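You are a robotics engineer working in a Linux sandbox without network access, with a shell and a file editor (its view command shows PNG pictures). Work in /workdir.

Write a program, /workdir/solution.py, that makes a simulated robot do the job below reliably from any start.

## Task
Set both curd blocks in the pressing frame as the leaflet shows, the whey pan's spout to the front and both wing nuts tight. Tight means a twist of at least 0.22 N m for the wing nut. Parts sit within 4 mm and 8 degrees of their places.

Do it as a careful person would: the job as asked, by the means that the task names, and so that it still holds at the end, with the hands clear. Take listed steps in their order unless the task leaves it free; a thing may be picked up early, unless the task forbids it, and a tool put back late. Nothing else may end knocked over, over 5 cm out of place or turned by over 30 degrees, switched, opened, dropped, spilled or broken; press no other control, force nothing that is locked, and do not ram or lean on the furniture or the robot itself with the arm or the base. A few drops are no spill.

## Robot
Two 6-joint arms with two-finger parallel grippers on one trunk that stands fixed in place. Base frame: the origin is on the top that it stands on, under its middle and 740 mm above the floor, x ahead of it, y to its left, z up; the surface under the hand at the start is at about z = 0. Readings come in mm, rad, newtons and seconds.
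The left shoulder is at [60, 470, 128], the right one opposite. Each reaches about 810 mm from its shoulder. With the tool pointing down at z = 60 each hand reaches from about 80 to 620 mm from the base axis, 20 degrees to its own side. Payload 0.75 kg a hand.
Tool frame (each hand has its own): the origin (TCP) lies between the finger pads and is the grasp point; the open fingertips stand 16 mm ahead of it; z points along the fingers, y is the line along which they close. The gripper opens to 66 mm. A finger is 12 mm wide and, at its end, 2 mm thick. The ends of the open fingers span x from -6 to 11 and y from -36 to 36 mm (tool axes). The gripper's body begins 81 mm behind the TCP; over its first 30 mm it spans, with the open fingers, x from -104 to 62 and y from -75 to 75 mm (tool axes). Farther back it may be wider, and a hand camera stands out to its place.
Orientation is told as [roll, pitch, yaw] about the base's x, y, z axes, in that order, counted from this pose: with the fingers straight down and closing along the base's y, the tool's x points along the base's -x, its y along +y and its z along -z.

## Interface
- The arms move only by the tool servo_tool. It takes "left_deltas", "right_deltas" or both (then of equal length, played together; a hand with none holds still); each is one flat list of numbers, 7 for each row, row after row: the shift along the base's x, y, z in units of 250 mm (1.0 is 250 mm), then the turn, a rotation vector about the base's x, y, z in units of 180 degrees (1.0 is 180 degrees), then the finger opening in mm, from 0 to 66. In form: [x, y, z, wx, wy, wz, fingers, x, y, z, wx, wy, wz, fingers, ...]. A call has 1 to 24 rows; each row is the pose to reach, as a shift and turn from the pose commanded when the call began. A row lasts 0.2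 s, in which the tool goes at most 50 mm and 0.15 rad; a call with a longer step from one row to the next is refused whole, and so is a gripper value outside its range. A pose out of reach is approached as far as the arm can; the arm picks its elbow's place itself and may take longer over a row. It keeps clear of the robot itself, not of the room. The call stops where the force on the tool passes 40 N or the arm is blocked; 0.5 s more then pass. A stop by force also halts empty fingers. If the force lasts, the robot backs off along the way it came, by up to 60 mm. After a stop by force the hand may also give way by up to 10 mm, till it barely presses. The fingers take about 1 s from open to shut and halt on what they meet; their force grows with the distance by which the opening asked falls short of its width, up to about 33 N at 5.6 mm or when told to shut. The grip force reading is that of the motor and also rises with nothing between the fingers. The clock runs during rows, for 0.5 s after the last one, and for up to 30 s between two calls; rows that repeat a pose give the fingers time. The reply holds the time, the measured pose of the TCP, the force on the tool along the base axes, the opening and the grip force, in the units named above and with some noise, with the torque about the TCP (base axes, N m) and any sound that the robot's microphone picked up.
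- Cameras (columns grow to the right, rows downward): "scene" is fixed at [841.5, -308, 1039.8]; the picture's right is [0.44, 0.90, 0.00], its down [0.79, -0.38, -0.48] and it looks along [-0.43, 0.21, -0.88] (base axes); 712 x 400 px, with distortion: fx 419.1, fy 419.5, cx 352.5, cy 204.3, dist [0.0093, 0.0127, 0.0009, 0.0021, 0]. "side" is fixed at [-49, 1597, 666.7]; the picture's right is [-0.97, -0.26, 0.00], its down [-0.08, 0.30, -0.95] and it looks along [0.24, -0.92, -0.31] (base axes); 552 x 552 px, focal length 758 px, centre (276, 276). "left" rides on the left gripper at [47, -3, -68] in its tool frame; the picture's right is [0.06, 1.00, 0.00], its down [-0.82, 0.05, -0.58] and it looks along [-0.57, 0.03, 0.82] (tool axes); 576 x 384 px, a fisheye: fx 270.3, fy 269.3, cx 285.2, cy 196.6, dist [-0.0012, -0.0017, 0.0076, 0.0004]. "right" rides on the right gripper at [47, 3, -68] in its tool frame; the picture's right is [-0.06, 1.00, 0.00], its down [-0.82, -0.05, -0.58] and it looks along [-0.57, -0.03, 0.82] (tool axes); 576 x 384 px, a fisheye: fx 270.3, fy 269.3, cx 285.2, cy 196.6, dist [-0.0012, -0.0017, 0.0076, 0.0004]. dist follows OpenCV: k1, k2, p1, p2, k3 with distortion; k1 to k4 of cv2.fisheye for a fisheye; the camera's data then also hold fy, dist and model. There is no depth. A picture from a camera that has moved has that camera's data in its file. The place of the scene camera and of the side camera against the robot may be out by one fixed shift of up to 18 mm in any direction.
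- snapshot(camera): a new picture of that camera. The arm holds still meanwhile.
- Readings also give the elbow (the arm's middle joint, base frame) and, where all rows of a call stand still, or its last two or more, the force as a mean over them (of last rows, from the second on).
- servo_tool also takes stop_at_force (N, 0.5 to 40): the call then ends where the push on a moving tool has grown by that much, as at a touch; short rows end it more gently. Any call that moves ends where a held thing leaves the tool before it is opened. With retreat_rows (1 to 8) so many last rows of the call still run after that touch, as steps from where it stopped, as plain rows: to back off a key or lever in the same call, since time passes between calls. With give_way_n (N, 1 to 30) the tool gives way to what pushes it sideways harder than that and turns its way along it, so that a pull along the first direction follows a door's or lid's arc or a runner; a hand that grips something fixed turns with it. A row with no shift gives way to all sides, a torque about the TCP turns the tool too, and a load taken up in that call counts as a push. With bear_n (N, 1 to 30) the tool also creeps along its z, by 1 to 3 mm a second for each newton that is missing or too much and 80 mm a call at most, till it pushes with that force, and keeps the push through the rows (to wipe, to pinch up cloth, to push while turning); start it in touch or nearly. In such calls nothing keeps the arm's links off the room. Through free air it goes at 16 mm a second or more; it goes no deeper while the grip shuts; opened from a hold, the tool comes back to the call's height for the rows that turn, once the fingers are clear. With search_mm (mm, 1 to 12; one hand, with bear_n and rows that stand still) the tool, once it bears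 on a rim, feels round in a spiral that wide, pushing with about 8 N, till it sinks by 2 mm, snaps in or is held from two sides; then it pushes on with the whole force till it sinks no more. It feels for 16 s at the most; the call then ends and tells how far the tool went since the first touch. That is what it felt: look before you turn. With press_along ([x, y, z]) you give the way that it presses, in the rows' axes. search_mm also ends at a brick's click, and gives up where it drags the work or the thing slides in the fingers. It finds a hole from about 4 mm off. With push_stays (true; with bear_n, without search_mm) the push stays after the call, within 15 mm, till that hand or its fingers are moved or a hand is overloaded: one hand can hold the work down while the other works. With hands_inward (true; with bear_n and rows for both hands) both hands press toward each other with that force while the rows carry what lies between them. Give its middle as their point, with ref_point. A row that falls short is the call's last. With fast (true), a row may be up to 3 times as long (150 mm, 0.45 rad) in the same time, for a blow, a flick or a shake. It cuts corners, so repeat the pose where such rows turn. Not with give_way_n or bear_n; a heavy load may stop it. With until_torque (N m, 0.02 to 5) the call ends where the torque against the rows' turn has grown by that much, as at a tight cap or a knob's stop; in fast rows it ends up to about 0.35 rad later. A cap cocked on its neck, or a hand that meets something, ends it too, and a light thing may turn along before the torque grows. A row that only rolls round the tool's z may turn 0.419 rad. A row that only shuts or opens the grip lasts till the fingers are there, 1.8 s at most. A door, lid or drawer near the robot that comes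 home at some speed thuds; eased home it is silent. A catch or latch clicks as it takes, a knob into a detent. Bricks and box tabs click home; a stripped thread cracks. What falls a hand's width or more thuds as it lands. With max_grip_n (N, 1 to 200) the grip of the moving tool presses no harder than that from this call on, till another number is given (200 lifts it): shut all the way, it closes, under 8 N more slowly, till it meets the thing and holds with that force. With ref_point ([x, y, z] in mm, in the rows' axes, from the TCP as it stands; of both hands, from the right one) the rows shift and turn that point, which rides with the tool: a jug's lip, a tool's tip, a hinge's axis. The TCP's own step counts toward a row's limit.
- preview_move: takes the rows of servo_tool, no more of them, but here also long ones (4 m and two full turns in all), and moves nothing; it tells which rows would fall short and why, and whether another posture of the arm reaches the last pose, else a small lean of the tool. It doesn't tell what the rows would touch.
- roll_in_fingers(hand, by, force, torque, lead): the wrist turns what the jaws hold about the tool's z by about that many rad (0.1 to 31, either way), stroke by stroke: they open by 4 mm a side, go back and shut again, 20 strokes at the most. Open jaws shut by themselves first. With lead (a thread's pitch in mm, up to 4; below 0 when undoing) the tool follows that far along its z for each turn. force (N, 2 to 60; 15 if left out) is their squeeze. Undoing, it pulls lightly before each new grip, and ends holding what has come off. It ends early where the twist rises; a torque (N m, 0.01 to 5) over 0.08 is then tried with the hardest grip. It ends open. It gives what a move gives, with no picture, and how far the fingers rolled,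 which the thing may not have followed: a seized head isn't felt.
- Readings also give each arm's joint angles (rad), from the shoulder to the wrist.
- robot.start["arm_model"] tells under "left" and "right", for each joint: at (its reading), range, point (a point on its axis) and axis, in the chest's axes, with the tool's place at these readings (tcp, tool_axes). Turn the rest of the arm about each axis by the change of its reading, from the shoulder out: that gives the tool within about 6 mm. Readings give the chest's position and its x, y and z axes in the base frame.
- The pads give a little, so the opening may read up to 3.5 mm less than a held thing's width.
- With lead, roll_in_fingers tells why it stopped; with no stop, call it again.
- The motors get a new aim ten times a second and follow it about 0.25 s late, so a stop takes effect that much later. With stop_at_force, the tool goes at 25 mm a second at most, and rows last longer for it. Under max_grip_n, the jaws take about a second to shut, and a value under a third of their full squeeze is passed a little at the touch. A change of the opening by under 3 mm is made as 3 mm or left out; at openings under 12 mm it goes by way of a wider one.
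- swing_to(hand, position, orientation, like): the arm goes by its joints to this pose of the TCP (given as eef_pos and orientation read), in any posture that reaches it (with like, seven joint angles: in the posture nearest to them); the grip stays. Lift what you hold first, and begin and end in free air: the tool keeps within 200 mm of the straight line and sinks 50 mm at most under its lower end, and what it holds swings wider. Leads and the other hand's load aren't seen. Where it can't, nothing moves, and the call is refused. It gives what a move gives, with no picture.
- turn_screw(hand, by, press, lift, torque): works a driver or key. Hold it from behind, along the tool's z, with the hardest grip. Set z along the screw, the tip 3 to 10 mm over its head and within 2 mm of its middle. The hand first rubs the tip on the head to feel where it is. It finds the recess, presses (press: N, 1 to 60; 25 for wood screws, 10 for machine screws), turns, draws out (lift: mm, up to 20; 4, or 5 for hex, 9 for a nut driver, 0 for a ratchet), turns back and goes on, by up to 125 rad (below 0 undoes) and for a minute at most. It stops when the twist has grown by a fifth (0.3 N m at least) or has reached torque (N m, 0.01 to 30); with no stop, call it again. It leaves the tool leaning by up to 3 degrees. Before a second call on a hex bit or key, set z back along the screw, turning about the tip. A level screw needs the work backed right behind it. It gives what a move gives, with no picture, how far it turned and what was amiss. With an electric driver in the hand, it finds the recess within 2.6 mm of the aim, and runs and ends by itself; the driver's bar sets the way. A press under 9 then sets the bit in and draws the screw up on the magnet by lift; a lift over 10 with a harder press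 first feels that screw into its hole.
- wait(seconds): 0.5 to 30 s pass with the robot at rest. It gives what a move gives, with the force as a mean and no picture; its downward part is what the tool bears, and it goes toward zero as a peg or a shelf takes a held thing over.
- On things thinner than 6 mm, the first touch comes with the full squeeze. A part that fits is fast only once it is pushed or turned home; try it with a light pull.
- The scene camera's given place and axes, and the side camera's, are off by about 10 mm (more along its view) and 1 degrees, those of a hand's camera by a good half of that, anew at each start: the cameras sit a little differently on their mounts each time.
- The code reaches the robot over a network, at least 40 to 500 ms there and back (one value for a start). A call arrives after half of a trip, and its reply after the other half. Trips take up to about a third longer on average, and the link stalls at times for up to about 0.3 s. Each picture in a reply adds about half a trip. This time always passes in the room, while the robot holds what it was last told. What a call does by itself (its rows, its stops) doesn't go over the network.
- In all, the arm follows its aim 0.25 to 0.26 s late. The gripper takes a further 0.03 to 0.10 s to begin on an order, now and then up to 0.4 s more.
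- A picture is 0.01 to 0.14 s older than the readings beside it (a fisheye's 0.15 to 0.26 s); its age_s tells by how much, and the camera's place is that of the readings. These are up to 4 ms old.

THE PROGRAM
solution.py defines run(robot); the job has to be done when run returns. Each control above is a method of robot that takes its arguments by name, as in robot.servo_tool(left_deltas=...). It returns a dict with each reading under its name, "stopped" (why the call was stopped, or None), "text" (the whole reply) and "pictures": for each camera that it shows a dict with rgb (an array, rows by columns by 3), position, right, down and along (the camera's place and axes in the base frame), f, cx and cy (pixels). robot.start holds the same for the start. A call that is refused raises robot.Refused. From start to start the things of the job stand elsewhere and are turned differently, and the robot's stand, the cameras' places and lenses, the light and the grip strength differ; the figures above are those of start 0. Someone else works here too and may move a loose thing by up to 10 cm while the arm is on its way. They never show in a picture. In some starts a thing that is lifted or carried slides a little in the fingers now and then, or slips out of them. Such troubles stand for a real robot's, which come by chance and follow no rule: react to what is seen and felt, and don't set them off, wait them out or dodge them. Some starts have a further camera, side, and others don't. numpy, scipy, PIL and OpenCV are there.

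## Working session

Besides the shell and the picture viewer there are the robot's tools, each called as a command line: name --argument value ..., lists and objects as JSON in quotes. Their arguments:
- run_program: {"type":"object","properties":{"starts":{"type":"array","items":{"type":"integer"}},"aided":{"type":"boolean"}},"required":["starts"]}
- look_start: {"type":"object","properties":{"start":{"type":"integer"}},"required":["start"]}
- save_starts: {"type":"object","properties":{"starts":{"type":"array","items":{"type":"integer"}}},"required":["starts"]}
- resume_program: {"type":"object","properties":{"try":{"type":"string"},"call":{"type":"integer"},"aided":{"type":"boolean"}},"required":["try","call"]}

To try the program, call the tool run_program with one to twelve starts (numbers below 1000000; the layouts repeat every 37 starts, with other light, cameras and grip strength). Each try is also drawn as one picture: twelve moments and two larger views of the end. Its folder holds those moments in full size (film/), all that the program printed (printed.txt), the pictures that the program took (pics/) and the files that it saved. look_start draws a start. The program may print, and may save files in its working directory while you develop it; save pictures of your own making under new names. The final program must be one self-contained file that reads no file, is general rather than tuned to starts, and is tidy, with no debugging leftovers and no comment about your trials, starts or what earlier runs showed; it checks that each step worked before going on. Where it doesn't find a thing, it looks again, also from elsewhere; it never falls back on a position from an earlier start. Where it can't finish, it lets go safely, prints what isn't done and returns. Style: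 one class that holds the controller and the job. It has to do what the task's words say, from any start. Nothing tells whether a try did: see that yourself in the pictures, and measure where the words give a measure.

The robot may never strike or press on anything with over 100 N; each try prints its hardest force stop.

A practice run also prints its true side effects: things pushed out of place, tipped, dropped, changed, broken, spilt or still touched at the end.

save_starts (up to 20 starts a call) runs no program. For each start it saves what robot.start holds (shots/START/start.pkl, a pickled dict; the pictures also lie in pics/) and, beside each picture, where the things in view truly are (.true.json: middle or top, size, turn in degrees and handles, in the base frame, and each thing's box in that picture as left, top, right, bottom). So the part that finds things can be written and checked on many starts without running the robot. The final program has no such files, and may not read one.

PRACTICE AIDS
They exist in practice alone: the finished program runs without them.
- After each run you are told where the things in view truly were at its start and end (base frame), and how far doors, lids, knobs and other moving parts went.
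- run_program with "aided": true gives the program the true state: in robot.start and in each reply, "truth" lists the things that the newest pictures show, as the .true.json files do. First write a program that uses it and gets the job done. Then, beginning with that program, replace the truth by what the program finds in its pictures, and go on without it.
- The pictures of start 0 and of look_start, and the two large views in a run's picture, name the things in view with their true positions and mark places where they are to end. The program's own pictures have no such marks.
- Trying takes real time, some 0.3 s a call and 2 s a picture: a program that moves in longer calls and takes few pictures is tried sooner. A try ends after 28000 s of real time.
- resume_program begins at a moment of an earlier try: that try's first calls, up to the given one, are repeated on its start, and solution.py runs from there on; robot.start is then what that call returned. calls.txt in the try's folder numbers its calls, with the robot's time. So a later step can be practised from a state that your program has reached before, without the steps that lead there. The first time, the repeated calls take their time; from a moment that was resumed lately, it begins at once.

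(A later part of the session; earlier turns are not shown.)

```bash
cd /workdir; ls; ls src dev; wc -l src/*.py; cat src/1_helpers.py
```

```text
dev
pics
runs
shots
solution.py
src
start0
tmp
dev:
armerr.py
ba.py
base.py
build.py
common.py
edit.py
ex1.py
ex10.py
ex2.py
ex3.py
ex4.py
ex5.py
ex6.py
ex7.py
ex8.py
ex9.py
fing.py
fit0.py
fr.py
fric.py
geo.py
gmm.py
kin0.py
lab.py
lay.py
look.py
rec.py
sheet.py
sol.py
t1.py
t10.py
t11.py
t12.py
t13.py
t14.py
t15.py
t16.py
t17.py
t18.py
t19.py
t2.py
t20.py
t21.py
t22.py
t23.py
t24.py
t25.py
t26.py
t27.py
t28.py
t29.py
t3.py
t30.py
t31.py
t32.py
t33.py
t34.py
t35.py
t36.py
t37.py
t38.py
t4.py
t5.py
t6.py
t7.py
t8.py
t9.py
tile.py
tr.sh
up1.py
up2.py
viz.py

src:
1_helpers.py
2_models.py
3_sight.py
4_motion.py
5_plan.py
6_skills.py
7_nuts.py
8_job.py
9_run.py
  254 src/1_helpers.py
  332 src/2_models.py
  525 src/3_sight.py
  126 src/4_motion.py
  170 src/5_plan.py
  207 src/6_skills.py
   74 src/7_nuts.py
  131 src/8_job.py
    4 src/9_run.py
 1823 total
"""Sets two curd blocks in the cheese pressing frame, as its leaflet shows.

The hand cameras match the outlines of the parts against solid models. One Kalman filter
holds the poses of all parts together with the errors of the arms and of the camera mounts.
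Each part is taken with a grip planned against those models, lined up over its seat by sight,
lowered, let go and checked. Lengths are in mm, angles in rad.
"""
import contextlib
import itertools
from types import SimpleNamespace as Record

import cv2
import numpy as np
from scipy.spatial import ConvexHull
from scipy.spatial.transform import Rotation

# ---------------------------------------------------------------- rigid motions

X_AXIS, Y_AXIS, Z_AXIS = np.eye(3)


def pose(position=(0, 0, 0), rotation=np.eye(3)):
    result = np.eye(4)
    result[:3, :3], result[:3, 3] = rotation, position
    return result


def shift(x=0.0, y=0.0, z=0.0):
    return pose((x, y, z))


def turn(axis, angle=1.0):
    return pose(rotation=cv2.Rodrigues(np.asarray(axis, float) * angle)[0])


def inverse(frame):
    return pose(-frame[:3, 3] @ frame[:3, :3], frame[:3, :3].T)


def carry(frame, points):
    return points @ frame[:3, :3].T + frame[:3, 3]


def nudged(frame, change):
    """The frame shifted by change[:3] and turned about its own origin by change[3:]."""
    return pose(frame[:3, 3] + change[:3], turn(change[3:])[:3, :3] @ frame[:3, :3])


def difference(goal, frame):
    """The change that nudges frame onto goal."""
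    spin = Rotation.from_matrix(goal[:3, :3] @ frame[:3, :3].T).as_rotvec()
    return np.r_[goal[:3, 3] - frame[:3, 3], spin]


def steps_between(start, goal, distance, angle):
    """Poses along the straight way from start to goal, at most so far apart."""
    change = difference(goal, start)
    count = int(max(np.linalg.norm(change[:3]) / distance, np.linalg.norm(change[3:]) / angle)) + 1
    return [nudged(start, change * (k + 1) / count) for k in range(count)]


def cross_matrix(v):
    return np.array([[0, -v[2], v[1]], [v[2], 0, -v[0]], [-v[1], v[0], 0]])


def unit(v):
    return v / (np.linalg.norm(v, axis=-1, keepdims=True) + 1e-12)


def heading(frame):
    return np.arctan2(frame[1, 0] - frame[0, 1], frame[0, 0] + frame[1, 1])


def lean(frame):
    return np.arccos(np.clip(frame[2, 2], -1, 1))


def wrapped(angle, period=2 * np.pi):
    return (angle + period / 2) % period - period / 2


# ---------------------------------------------------------------- solids

TABLE, WOOD, STEEL, BLUE, WHITE, CREAM, RED, BLACK, BRASS, SHINY, OTHER = range(11)


def bounded(points, **fields):
    middle = (points.min(0) + points.max(0)) / 2
    size = np.linalg.norm(points - middle, axis=1).max()
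    return Record(points=points, middle=middle, size=size, **fields)


def hull(points, material):
    """A convex solid, with its faces as planes and its edges with the two faces at each."""
    points = np.array(points, float)
    shell = ConvexHull(points)
    ends, faces = [], []
    for i, neighbours in enumerate(shell.neighbors):
        for corner, j in enumerate(neighbours):
            if j > i and shell.equations[i, :3] @ shell.equations[j, :3] < 0.9999:
                ends.append(points[np.delete(shell.simplices[i], corner)])
                faces.append(shell.equations[[i, j]])
    return bounded(points, material=material, radius=None, ends=np.array(ends),
                   faces=np.array(faces), planes=np.unique(shell.equations.round(6), axis=0))


def box(xs, ys, zs, material, bevel=0.0):
    corners = np.array(list(itertools.product(xs, ys, zs)), float)
    inward = np.sign(corners.mean(0) - corners) * bevel
    return hull(np.vstack([corners + inward * keep for keep in 1 - np.eye(3)]), material)


def tube(radius, zs, material, bore=0.0, at=(0, 0)):
    """An upright cylinder, hollow if it has a bore."""
    angles = np.arange(12) * np.pi / 6
    rim = at + radius * np.c_[np.cos(angles), np.sin(angles)]
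    points = np.vstack([np.c_[rim, np.full(12, z)] for z in zs])
    return bounded(points, material=material, radius=radius, bore=bore, zs=zs,
                   at=np.array(at, float))


def chamfered(radius, zs, material, bevel, at=(0, 0)):
    return [tube(radius, (zs[0] + bevel, zs[1] - bevel), material, at=at),
            tube(radius - bevel, zs, material, at=at)]


def shape(solids, **fields):
    return bounded(np.vstack([solid.points for solid in solids]), solids=solids, **fields)


def circle_span(radius, start, rays):
    a, b = (rays[:, :2] ** 2).sum(1) + 1e-12, rays[:, :2] @ start
    square = b * b - a * (start @ start - radius ** 2)
    root = np.sqrt(np.maximum(square, 0))
    return np.where(square > 0, (-b - root) / a, 1e9), np.where(square > 0, (root - b) / a, -1e9)


def ray_span(solid, eye, rays):
    """Where each ray enters and leaves the solid; it misses if it leaves first."""
    if solid.radius is None:
        slope = rays @ solid.planes[:, :3].T + 1e-12
        reach = -(solid.planes[:, :3] @ eye + solid.planes[:, 3]) / slope
        return np.where(slope < 0, reach, -1e9).max(1), np.where(slope > 0, reach, 1e9).min(1)
    caps = (np.array(solid.zs)[:, None] - eye[2]) / (rays[:, 2] + 1e-12)
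    enter, leave = circle_span(solid.radius, eye[:2] - solid.at, rays)
    enter, leave = np.maximum(enter, caps.min(0)), np.minimum(leave, caps.max(0))
    if solid.bore:
        near, far = circle_span(solid.bore, eye[:2] - solid.at, rays)
        enter = np.where((near <= enter) & (enter <= far), far, enter)
    return enter, leave


def aimed_at(ball, eye, rays):
    way = ball.middle - eye
    square = way @ way - ball.size ** 2
    return np.nonzero(rays @ way > (np.sqrt(square) if square > 0 else -1e9))[0]


def cast(eye, rays, bodies):
    """For each ray the material that it meets first, and which of the (shape, pose) bodies."""
    depth = eye[2] / np.maximum(-rays[:, 2], 1e-6)
    material, owner = np.full(len(rays), TABLE), np.full(len(rays), -1)
    for number, (form, frame) in enumerate(bodies):
        start, ways = carry(inverse(frame), eye), rays @ frame[:3, :3]
        near = aimed_at(form, start, ways)
        ways = ways[near]
        for solid in form.solids if len(near) else ():
            some = aimed_at(solid, start, ways)
            if len(some):
                enter, leave = ray_span(solid, start, ways[some])
                hit = (0 < enter) & (enter < leave) & (enter < depth[near[some]])
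                which = near[some[hit]]
                depth[which], material[which], owner[which] = enter[hit], solid.material, number
    return material, owner


def silhouette(solid, eye, spacing):
    """Points on the solid's outline as seen from eye, with tangents and outward directions."""
    pieces, lines = [], []
    if solid.radius is None:
        front = solid.faces[..., :3] @ eye + solid.faces[..., 3] > 0
        edge = front[:, 0] != front[:, 1]
        lines = list(zip(solid.ends[edge], solid.faces[edge, :, :3].sum(1)))
    else:
        for radius, sign in ((solid.radius, 1), (solid.bore, -1))[:2 if solid.bore else 1]:
            angles = np.linspace(0, 2 * np.pi, max(8, int(6.3 * radius / spacing)), False)
            out = np.c_[np.cos(angles), np.sin(angles), 0 * angles]
            for z, cap in zip(solid.zs, (-Z_AXIS, Z_AXIS)):
                points = np.r_[solid.at, z] + radius * out
                edge = (sign * ((eye - points) * out).sum(1) > 0) != ((eye - points) @ cap > 0)
                along = out[edge][:, [1, 0, 2]] * (-1, 1, 0)
                pieces.append(np.c_[points[edge], along, sign * out[edge] + cap])
        way = eye[:2] - solid.at
        for side in (-1, 1) if np.hypot(*way) > solid.radius else ():
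            angle = np.arctan2(way[1], way[0]) + side * np.arccos(solid.radius / np.hypot(*way))
            out = np.array([np.cos(angle), np.sin(angle), 0])
            lines.append((np.array([(*solid.at, z) for z in solid.zs]) + solid.radius * out, out))
    for (first, last), out in lines:
        length = np.linalg.norm(last - first)
        count = int(length / spacing + 0.6)
        piece = np.empty((count, 9))
        piece[:, :3] = first + (last - first) * (np.arange(count)[:, None] + 0.5) / max(count, 1)
        piece[:, 3:6], piece[:, 6:] = (last - first) / length, out
        pieces.append(piece)
    return np.vstack(pieces + [np.empty((0, 9))])


def solid_distance(solid, points):
    """How far the points are outside the solid; a little too small beside its corners."""
    if solid.radius is None:
        return (points @ solid.planes[:, :3].T + solid.planes[:, 3]).max(1)
    radial = np.hypot(points[:, 0] - solid.at[0], points[:, 1] - solid.at[1])
    side = np.maximum(radial - solid.radius, solid.bore - radial if solid.bore else -1e9)
    return np.maximum(side, np.maximum(solid.zs[0] - points[:, 2], points[:, 2] - solid.zs[1]))


def obstacles(bodies):
    """The solids of the (shape, pose) bodies, each with the box that holds it."""
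    parts = [(solid, frame) for form, frame in bodies for solid in form.solids]
    corners = [carry(frame, solid.points) for solid, frame in parts]
    return Record(parts=[(solid, inverse(frame)) for solid, frame in parts],
                  low=np.array([points.min(0) for points in corners]) - 2,
                  high=np.array([points.max(0) for points in corners]) + 2)


def clearance(points, around, enough):
    """The least distance of the points from the obstacles around, at most enough."""
    planes = np.ascontiguousarray(points.T)
    gaps = np.maximum(around.low - planes.max(1), planes.min(1) - around.high).max(1)
    for index in np.argsort(gaps):
        if gaps[index] >= enough:
            break
        low, high = around.low[index, :, None], around.high[index, :, None]
        near = np.maximum(low - planes, planes - high).max(0) < enough
        if near.any():
            solid, view = around.parts[index]
            enough = min(enough, solid_distance(solid, carry(view, points[near])).min())
    return enough


def skin(solids, spacing):
    """Points spread over the surfaces of the solids."""
    points = []
    for solid in solids:
        low, high = solid.points.min(0), solid.points.max(0)
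        axes = [np.linspace(a, b, int((b - a) / spacing) + 2) for a, b in zip(low, high)]
        grid = np.stack(np.meshgrid(*axes), -1).reshape(-1, 3)
        depth = solid_distance(solid, grid)
        points += [grid[(depth < 0.01) & (depth > -spacing * 0.7)], solid.points]
        for first, last in solid.ends if solid.radius is None else ():
            points.append(np.linspace(first, last, int(np.linalg.norm(last - first) / spacing) + 2))
    return np.unique(np.vstack(points).round(1), axis=0)
```

```bash
cd /workdir; cat src/2_models.py
```

```text
# ---------------------------------------------------------------- the things on the table

SIDES = (-1, 1)
STUD_Y, SHOULDER_Z, BAR_TOP, STUD_TOP = 108.0, 136.5, 154.5, 167.0
RING_Y = 48.0
WING = ((9, 2.5), (18.5, 7), (25, 17.7), (23, 24.5), (15, 25), (8, 13))

# Each part has its origin under its middle, with y along its length. Its outline repeats after
# a turn by period, which is 0 for round parts.
SHAPES = {
    'frame': shape(
        [box((-60, 60), (-135, 135), (0, 20), WOOD, 2)]
        + [tube(radius, zs, SHINY, at=(0, side * STUD_Y)) for side in SIDES
           for radius, zs in ((8, (20, SHOULDER_Z)), (4.9, (SHOULDER_Z, STUD_TOP - 1.5)),
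                              (4.2, (STUD_TOP - 1.5, STUD_TOP)))]
        + [tube(3, (20, 29), SHINY, at=(a * x, b * y))
           for x, y in ((46, 60), (24, 94)) for a in SIDES for b in SIDES],
        count=1, period=np.pi),
    'leaflet': shape(
        [hull([(x, side * 210, z) for side in SIDES
               for x, z in ((-96, 2), (-93, 0), (93, 265), (96, 263))], CREAM),
         box((-93, 96), (-210, 210), (0, 3), CREAM),
         hull([(x, side * 130, z) for side in SIDES
               for x, z in ((-90, 0), (85, 245), (85, 0))], OTHER)],
        count=1, period=2 * np.pi),
    'pan': shape(
        [box((-39, 39), (-87, 87), (0, 4), STEEL), box((39, 41), (-89, 89), (0, 18), STEEL),
         box((-75, -39), (-9, 9), (0, 2), STEEL)]
        + [box(xs, (side * y0, side * y1), (0, top), STEEL) for side in SIDES
           for xs, y0, y1, top in (((-39, 39), 87, 89, 18), ((-41, -39), 9, 89, 18),
                                   ((-75, -41), 9, 11, 11))],
        count=1, period=2 * np.pi),
    'bar': shape(
        [box((-18, 18), (-128, 128), (0, 18), WOOD, 1)]
        + [tube(6, (-0.05, 18.05), OTHER, at=(0, side * STUD_Y)) for side in SIDES],
        count=1, period=np.pi),
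    'guide': shape(
        [tube(37, (0, 9), BLUE, 31, (0, side * RING_Y)) for side in SIDES]
        + [box((-12, 12), (-16, 16), (0, 9), BLUE), box((-15, 15), (-5.3, 5.3), (9, 30), BLUE)],
        count=1, period=np.pi),
    'mould': shape([tube(29.5, (0, 66), WHITE, 27), tube(27, (0, 4), WHITE)], count=2, period=0),
    'curd': shape(chamfered(24.5, (0, 46), CREAM, 2), count=2, period=0),
    'follower': shape([tube(25, (0, 12), BLUE)] + chamfered(9.5, (9, 36), BLUE, 1),
                      count=2, period=0),
    'spring': shape([tube(14, (0, 40), RED, 11)], count=2, period=0),
    'pad': shape([tube(17, (8, 18), BLACK), tube(10, (0, 8), BLACK)], count=2, period=0),
    'nut': shape(
        [tube(radius, (0, top), BRASS, 5.5) for radius, top in ((9, 13.5), (10, 6.8), (11.1, 1.5))]
        + [hull([(x, side * y, z) for x in (-2.4, 2.4) for y, z in WING], BRASS) for side in SIDES],
        count=2, period=np.pi),
}
TABLE_TOP = ((-40, -650), (780, 650))

# How each part is handled. A grip is a point of the part, the direction along which the fingers
# close, counted from its y, and its width there. The part meets its seat's rim when it is entry
# above its place, and is let go drop above it; play is how far to the side it may then be.
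ACROSS = np.pi / 2
HANDLING = {kind: Record(grips=grips, force=force, sag=sag, entry=entry, drop=drop, play=play)
            for kind, grips, force, sag, entry, drop, play in (
    ('pan', [((40, 0, 11), side * ACROSS, 2) for side in SIDES], 200, 0.010, 9, 0, 2),
    ('guide', [((0, 0, 19), 0, 10.6), ((0, 0, 19), ACROSS, 30)], 20, 0.001, 14, 0, 2),
    ('mould', [((0, 0, 50), 0, 59)], 12, 0.001, 9, 0, 1.5),
    ('curd', [((0, 0, 42), 0, 49)], 4, 0.003, 62, 31, 2.5),
    ('follower', [((0, 0, 29), 0, 19)], 15, 0.001, 16, 1.5, 2),
    ('spring', [((0, 0, 28), 0, 28)], 12, 0.001, 24, 2, 1.5),
    ('pad', [((0, 0, 13), 0, 34)], 12, 0.001, 8, 1, 1),
    ('bar', [((0, 0, 10), ACROSS, 36)], 200, 0.004, 30.5, 1, 1),
    ('nut', [((0, 0, 10), ACROSS + side * np.pi / 8, 18.6) for side in SIDES],
     25, 0.001, 3, -1.2, 1.3))}
SKINS = {kind: skin(SHAPES[kind].solids, 8) for kind in HANDLING}

# For parts that can topple: the angles about their y at which they then rest, and the height
# and the width at which they are gripped along their y to be stood up again.
TOPPLING = {kind: Record(rests=np.radians(rests), height=height, width=width)
            for kind, rests, height, width in (
    ('mould', [90], 33, 59), ('curd', [90], 23, 49), ('follower', [123], 6, 50),
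    ('spring', [90], 20, 28), ('pad', [49, 90, 180], 13, 34), ('nut', [100], 19, 49))}


def resting(kind, angle):
    """The pose of a part that lies on the table at this angle, its middle over the origin."""
    frame = turn(Y_AXIS, angle) @ shift(*-SHAPES[kind].middle)
    return shift(z=-carry(frame, SHAPES[kind].points)[:, 2].min()) @ frame


def toppled(frame):
    return lean(frame) > 0.4


# ---------------------------------------------------------------- the robot

SHOULDERS = {'left': (60, 470, 128), 'right': (60, -470, 128)}
JOINT_SIGNS = {'left': (-1, 1, 1, -1, 1, -1), 'right': (1, 1, 1, 1, 1, 1)}
LINKS = ((0, 0, 0), (0, 0, 0), (59.55, 0, 300), (0, 0, 300), (0, 0, 0), (0, 0, 0))
JOINT_AXES = (Z_AXIS, Y_AXIS, Y_AXIS, Z_AXIS, Y_AXIS, Z_AXIS)
WRIST_TO_TOOL = 199.8
JOINT_RANGE = np.array([(-2.6, 2.6), (-1.7, 1.2), (0.42, 3.0), (-1.3, 1.3), (0.35, 2.16),
                        (-3.0, 3.0)])
DOWNWARD = turn(Y_AXIS, np.pi)
FULL_OPENING = 66.0
FIXTURES = shape([tube(40, (0, 80), OTHER, at=(20, 0)), tube(22, (80, 900), OTHER, at=(20, 0))]
                 + [tube(radius, (0, top), OTHER, at=SHOULDERS[side][:2]) for side in SHOULDERS
                    for radius, top in ((100, 12), (65, 170))])

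# The fingers, with y counted outward from the gripping face, and the rest of the hand.
FINGER_SECTIONS = ((16, -1, 9.2, 0, 1.5), (-30, -16.6, 18.2, 4, 20.7), (-50, -25, 26, 5, 30))
FINGERS = {side: shape(
    [hull([(x, side * y, z) for z, x0, x1, y0, y1 in FINGER_SECTIONS
           for x in (x0, x1) for y in (y0, y1)], OTHER),
     box((-26, 28), (side * 1, side * 32), (-76, -44), OTHER, 4)]) for side in SIDES}
FINGER_EDGES = (((-0.8, -0.2, 15.6), (9.2, 0, 16), 1, 8),
                ((-0.8, -0.2, 15.6), (-16.6, 3.96, -30), -1, 24),
                ((9.2, 0.28, 16), (15.5, 14.6, -16.2), 1, 18))
PALM = shape([box(*spans, OTHER) for spans in (
    ((-112, -55), (-27, 27), (-145, -98)), ((-55, -30), (-20, 20), (-142, -120)),
    ((-30, 30), (-20, 20), (-145, -75)), ((-24, 24), (-77, 77), (-103, -74)),
    ((30, 70), (-14, 14), (-102, -70)), ((-36, 36), (-36, 36), (-236, -145)))])
FINGER_SKINS = {side: skin(FINGERS[side].solids, 7) for side in SIDES}
PALM_SKIN = skin(PALM.solids, 14)
LIMB = shape([box((-28, 28), (-32, 32), (-300, 0), OTHER)])
FOREARM_SKIN = skin(LIMB.solids, 28)
PAD_MIDDLE = np.array([3.5, 0, 10])
LONGEST_REACH = 596.0

# A joint turns only once its motor's aim leads it by its sag, plus or minus its friction. These
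# are the first guesses of both, the doubt about them, and the scatter from move to move.
LEADS = np.array([(0, 3), (-19, 16), (-6, 7), (0, 1.7), (0, 3.8), (0, 2)]) * 1e-3
LEAD_DOUBT = np.array([(0.5, 1.2), (7, 5), (3, 2), (0.5, 0.7), (1.5, 1.5), (0.5, 0.7)]) * 1e-3
LEAD_SCATTER = np.array([2, 3, 4, 2.5, 4, 3]) * 1e-3


def ways_to_hold(kind):
    """Poses of the tool in the part's axes, leaning about the line along which it closes."""
    grips, own = [], obstacles([(SHAPES[kind], np.eye(4))])
    for number, (point, angle, width) in enumerate(HANDLING[kind].grips):
        opening = min(width + 15, FULL_OPENING)
        hand = np.vstack([PALM_SKIN] + [FINGER_SKINS[s] + (0, s * opening / 2, 0) for s in SIDES])
        for tilt in np.radians(np.arange(-48, 49, 8)):
            tool = (shift(*point) @ turn(Z_AXIS, angle) @ turn(Y_AXIS, tilt) @ DOWNWARD
                    @ shift(*-PAD_MIDDLE))
            for rise in range(5):
                if clearance(carry(shift(z=rise) @ tool, hand), own, 2) > 0.9:
                    grips.append(Record(tool=shift(z=rise) @ tool, width=width, opening=opening,
                                        tilt=abs(tilt), give=5 * (kind == 'curd'),
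                                        cost=0.6 * abs(tilt) + 1.2 * tilt ** 2 + 0.1 * number))
                    break
    return sorted(grips, key=lambda grip: grip.cost)


def ways_to_right(kind):
    """Poses of the tool in the axes of a toppled part, from all round its y."""
    width, point = TOPPLING[kind].width, shift(z=TOPPLING[kind].height)
    return [Record(tool=point @ turn(Y_AXIS, tilt) @ DOWNWARD @ shift(*-PAD_MIDDLE - back * Z_AXIS),
                   width=width, opening=min(width + 15, FULL_OPENING), tilt=0, cost=0.1 * back,
                   give=5 * (kind == 'curd'))
            for back in (0, 2, 5) for tilt in np.radians(np.arange(-180, 180, 9))]


GRIPS = {kind: ways_to_hold(kind) for kind in HANDLING}
RIGHTING_GRIPS = {kind: ways_to_right(kind) for kind in TOPPLING}


def chain(side, joints):
    """The frame of each link, and last that of the tool."""
    frames = [pose(SHOULDERS[side])]
    for link, axis, angle in zip(LINKS, JOINT_AXES, joints):
        frames.append(frames[-1] @ pose(link) @ turn(axis, angle))
    return frames[1:] + [frames[-1] @ shift(z=WRIST_TO_TOOL)]


def joint_twists(frames):
    """What a turn of each joint does to the tool, as columns (motion at the origin, turn)."""
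    axes = np.array([frame[:3, :3] @ axis for frame, axis in zip(frames, JOINT_AXES)])
    return np.c_[np.cross([frame[:3, 3] for frame in frames[:6]], axes), axes].T


def solve_joints(side, tool):
    """The joint angles for a pose of the tool, with the arm stretched if it is out of reach."""
    wrist = tool[:3, 3] - WRIST_TO_TOOL * tool[:3, 2] - SHOULDERS[side]
    upper, fore = np.hypot(LINKS[2][0], LINKS[2][2]), LINKS[3][2]
    kink, waist = np.arctan2(LINKS[2][0], LINKS[2][2]), np.arctan2(wrist[1], wrist[0])
    bend = np.arccos(np.clip((wrist @ wrist - upper ** 2 - fore ** 2) / (2 * upper * fore), -1, 1))
    pitch = (np.arctan2(np.hypot(wrist[0], wrist[1]), wrist[2])
             - np.arctan2(fore * np.sin(bend), upper + fore * np.cos(bend)))
    rest = (turn(Z_AXIS, waist) @ turn(Y_AXIS, pitch + bend)).T @ tool
    return np.array([waist, pitch - kink, bend + kink, np.arctan2(rest[1, 2], rest[0, 2]),
                     lean(rest), np.arctan2(rest[2, 1], -rest[2, 0])])


def joint_loads(side, joints):
    """For each joint the factors on its sag and on its friction in this posture."""
    reach = np.linalg.norm(chain(side, joints)[4][:2, 3] - SHOULDERS[side][:2])
    factors = np.ones((6, 2))
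    factors[1] = (reach - 60) / 340, (reach + 120) / 520
    return factors


def nearest_posture(side, tool):
    """Joint angles for a pose of the tool, which leans outward if the arm cannot have it so."""
    for _ in range(6):
        joints = solve_joints(side, tool)
        wrist = tool[:3, 3] - WRIST_TO_TOOL * tool[:3, 2] - SHOULDERS[side]
        angle = max((np.linalg.norm(wrist) - LONGEST_REACH) / WRIST_TO_TOOL, joints[4] - 2.08)
        if angle < 0.001:
            break
        tool = nudged(tool, np.r_[0, 0, 0, unit(np.cross(tool[:3, 2], wrist)) * min(angle, 0.3)])
    return np.clip(joints, JOINT_RANGE[:, 0] + 0.05, JOINT_RANGE[:, 1] - 0.05)


def within_range(joints, margin=0.0):
    return bool(np.all((joints > JOINT_RANGE[:, 0] + margin)
                       & (joints < JOINT_RANGE[:, 1] - margin)))


# ---------------------------------------------------------------- pictures

# Material and weight, then mean and spread of log brightness, log red/green and log blue/green,
# all counted from the colour of the table.
COLOURS = (
    (TABLE, .65, (-.1, 0, 0), (.2, .026, .03)),
    (TABLE, .25, (.12, .03, .03), (.15, .028, .03)),
    (TABLE, .1, (-.6, -.02, -.03), (.3, .035, .045)),
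    (WOOD, .2, (-.6, .33, -.35), (.28, .04, .07)),
    (WOOD, .45, (.14, .29, -.2), (.2, .035, .05)),
    (WOOD, .35, (.3, .23, -.13), (.15, .055, .045)),
    (STEEL, .25, (-.6, .09, .08), (.35, .035, .04)),
    (STEEL, .75, (.08, .1, .115), (.22, .025, .027)),
    (BLUE, .6, (-.38, -.39, .62), (.3, .09, .07)),
    (BLUE, .4, (-.07, -.23, .5), (.22, .09, .08)),
    (WHITE, .2, (-.35, .11, .08), (.3, .028, .035)),
    (WHITE, .8, (.3, .11, .1), (.19, .028, .035)),
    (CREAM, .45, (.2, .14, -.04), (.25, .028, .04)),
    (CREAM, .55, (.56, .11, .11), (.14, .03, .065)),
    (RED, .7, (-.6, .97, .04), (.25, .12, .06)),
    (RED, .3, (-.45, .7, .06), (.2, .17, .06)),
    (BLACK, .4, (-1.1, .11, .12), (.35, .045, .05)),
    (BLACK, .6, (-.4, .12, .14), (.24, .026, .028)),
    (BRASS, .5, (-.97, .28, -.99), (.33, .07, .22)),
    (BRASS, .5, (-.24, .23, -.53), (.3, .065, .2)),
    (SHINY, 1, (-.35, .1, .05), (.55, .07, .1)),
)
ANY_COLOUR = 3.0
IMAGE_CIRCLE = 281
CELL = 4


def project(lens, points):
    """The fisheye's pixels for points in the camera's axes."""
    radial = np.hypot(points[..., 0], points[..., 1]) + 1e-9
    angle = np.arctan2(radial, points[..., 2])
    square = np.minimum(angle ** 2, 2.0)
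    scale = angle * (1 + square * np.polyval(lens['dist'][3::-1], square)) / radial
    return points[..., :2] * scale[..., None] * (lens['f'], lens['fy']) + (lens['cx'], lens['cy'])


def pixel_rays(lens, pixels):
    focal = np.array([lens['f'], lens['fy']])
    plane = (pixels - (lens['cx'], lens['cy'])) / focal
    for _ in range(3):
        angle = np.linalg.norm(plane, axis=-1, keepdims=True) + 1e-9
        rays = np.concatenate([plane * np.sin(angle) / angle, np.cos(angle)], -1)
        plane = plane + (pixels - project(lens, rays)) / focal
    return rays


def camera_frame(picture):
    left, _, right = np.linalg.svd(np.array([picture[k] for k in ('right', 'down', 'along')]).T)
    return pose(picture['position'], left @ right)


def colour_features(rgb):
    logs = np.log(cv2.GaussianBlur(rgb.astype(np.float32), (0, 0), 0.7) + 4)
    return np.dstack([logs.mean(2), logs[..., 0] - logs[..., 1], logs[..., 2] - logs[..., 1]])


def likelihoods(features):
    """For each material how likely each pixel's colour is."""
    result = np.zeros((OTHER + 1,) + features.shape[:2], np.float32)
    planes = np.ascontiguousarray(np.moveaxis(features, 2, 0), np.float32)
    for material, weight, mean, spread in COLOURS:
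        square = sum(np.square((plane - m) / s) for plane, m, s in zip(planes, mean, spread))
        result[material] += float(weight / np.prod(spread)) / np.square(np.square(1 + square / 5))
    result[OTHER] = ANY_COLOUR
    return result


def contrast(shot, first, second, pixels):
    """From 1 where the pixels show the first material to -1 where they show the second."""
    column, row = np.rint(np.moveaxis(pixels, -1, 0)).astype(int)
    height, width = shot.image.shape[:2]
    row, column = np.clip(row, 0, height - 1), np.clip(column, 0, width - 1)
    first, second = shot.likely[first, row, column], shot.likely[second, row, column]
    return (first - second) / (first + second + ANY_COLOUR)


def in_view(shot, pixels):
    """Which pixels lie in the picture and are not covered by the fingers."""
    column, row = (np.moveaxis(pixels, -1, 0) // CELL).astype(int)
    height, width = shot.open.shape
    return shot.open[np.clip(row, 0, height - 1), np.clip(column, 0, width - 1)]


def sharp_edges(shot, pixels, normals, by_hue):
    """How far along each normal the nearest steep change of colour lies, to a part of a pixel.
    Where by_hue is set, changes between shades of grey do not count."""
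    steps = np.arange(-3.5, 3.6, 0.5)
    where = (pixels[:, None] + normals[:, None] * steps[:, None]).astype(np.float32)
    colours = cv2.remap(shot.image, where, None, cv2.INTER_LINEAR, borderMode=cv2.BORDER_REPLICATE)
    change = colours[:, 11] - colours[:, 3]
    change = unit(change - np.outer(change @ shot.grey * by_hue, shot.grey))
    slope = ((colours[:, 2:] - colours[:, :-2]) * change[:, None]).sum(2)
    peak = slope[:, 3:10].argmax(1) + 3
    window = peak[:, None] + np.arange(-3, 4)
    slope = np.take_along_axis(slope, window, 1)
    weight = np.maximum(slope - 0.5 * slope[:, 3:4], 0) + 1e-6
    return (weight * steps[window + 1]).sum(1) / weight.sum(1)


def match_edges(shot, outline, reach):
    """Seeks, along each normal of the outline, the step from its inner to its outer material."""
    steps = np.arange(-reach - 3, reach + 4)
    where = outline.pixels[:, None] + outline.normals[:, None] * steps[:, None]
    sign = contrast(shot, outline.inner[:, None], outline.outer[:, None], where)
    band = sign[:, :-2] + sign[:, 1:-1] + sign[:, 2:]
    score, steps = (band[:, :-4] - band[:, 4:]) / 6, steps[3:-3]
    best = (score * np.exp(-0.25 * (steps / reach) ** 2)).argmax(1)
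    outline.score = score[np.arange(len(best)), best]
    rough = outline.pixels + outline.normals * steps[best, None]
    pair = np.sort([outline.inner, outline.outer], 0)
    by_hue = (pair[0] < STEEL) & (pair[1] == STEEL)
    fine = sharp_edges(shot, rough, outline.normals, by_hue)
    outline.found = rough + outline.normals * fine[:, None]
```

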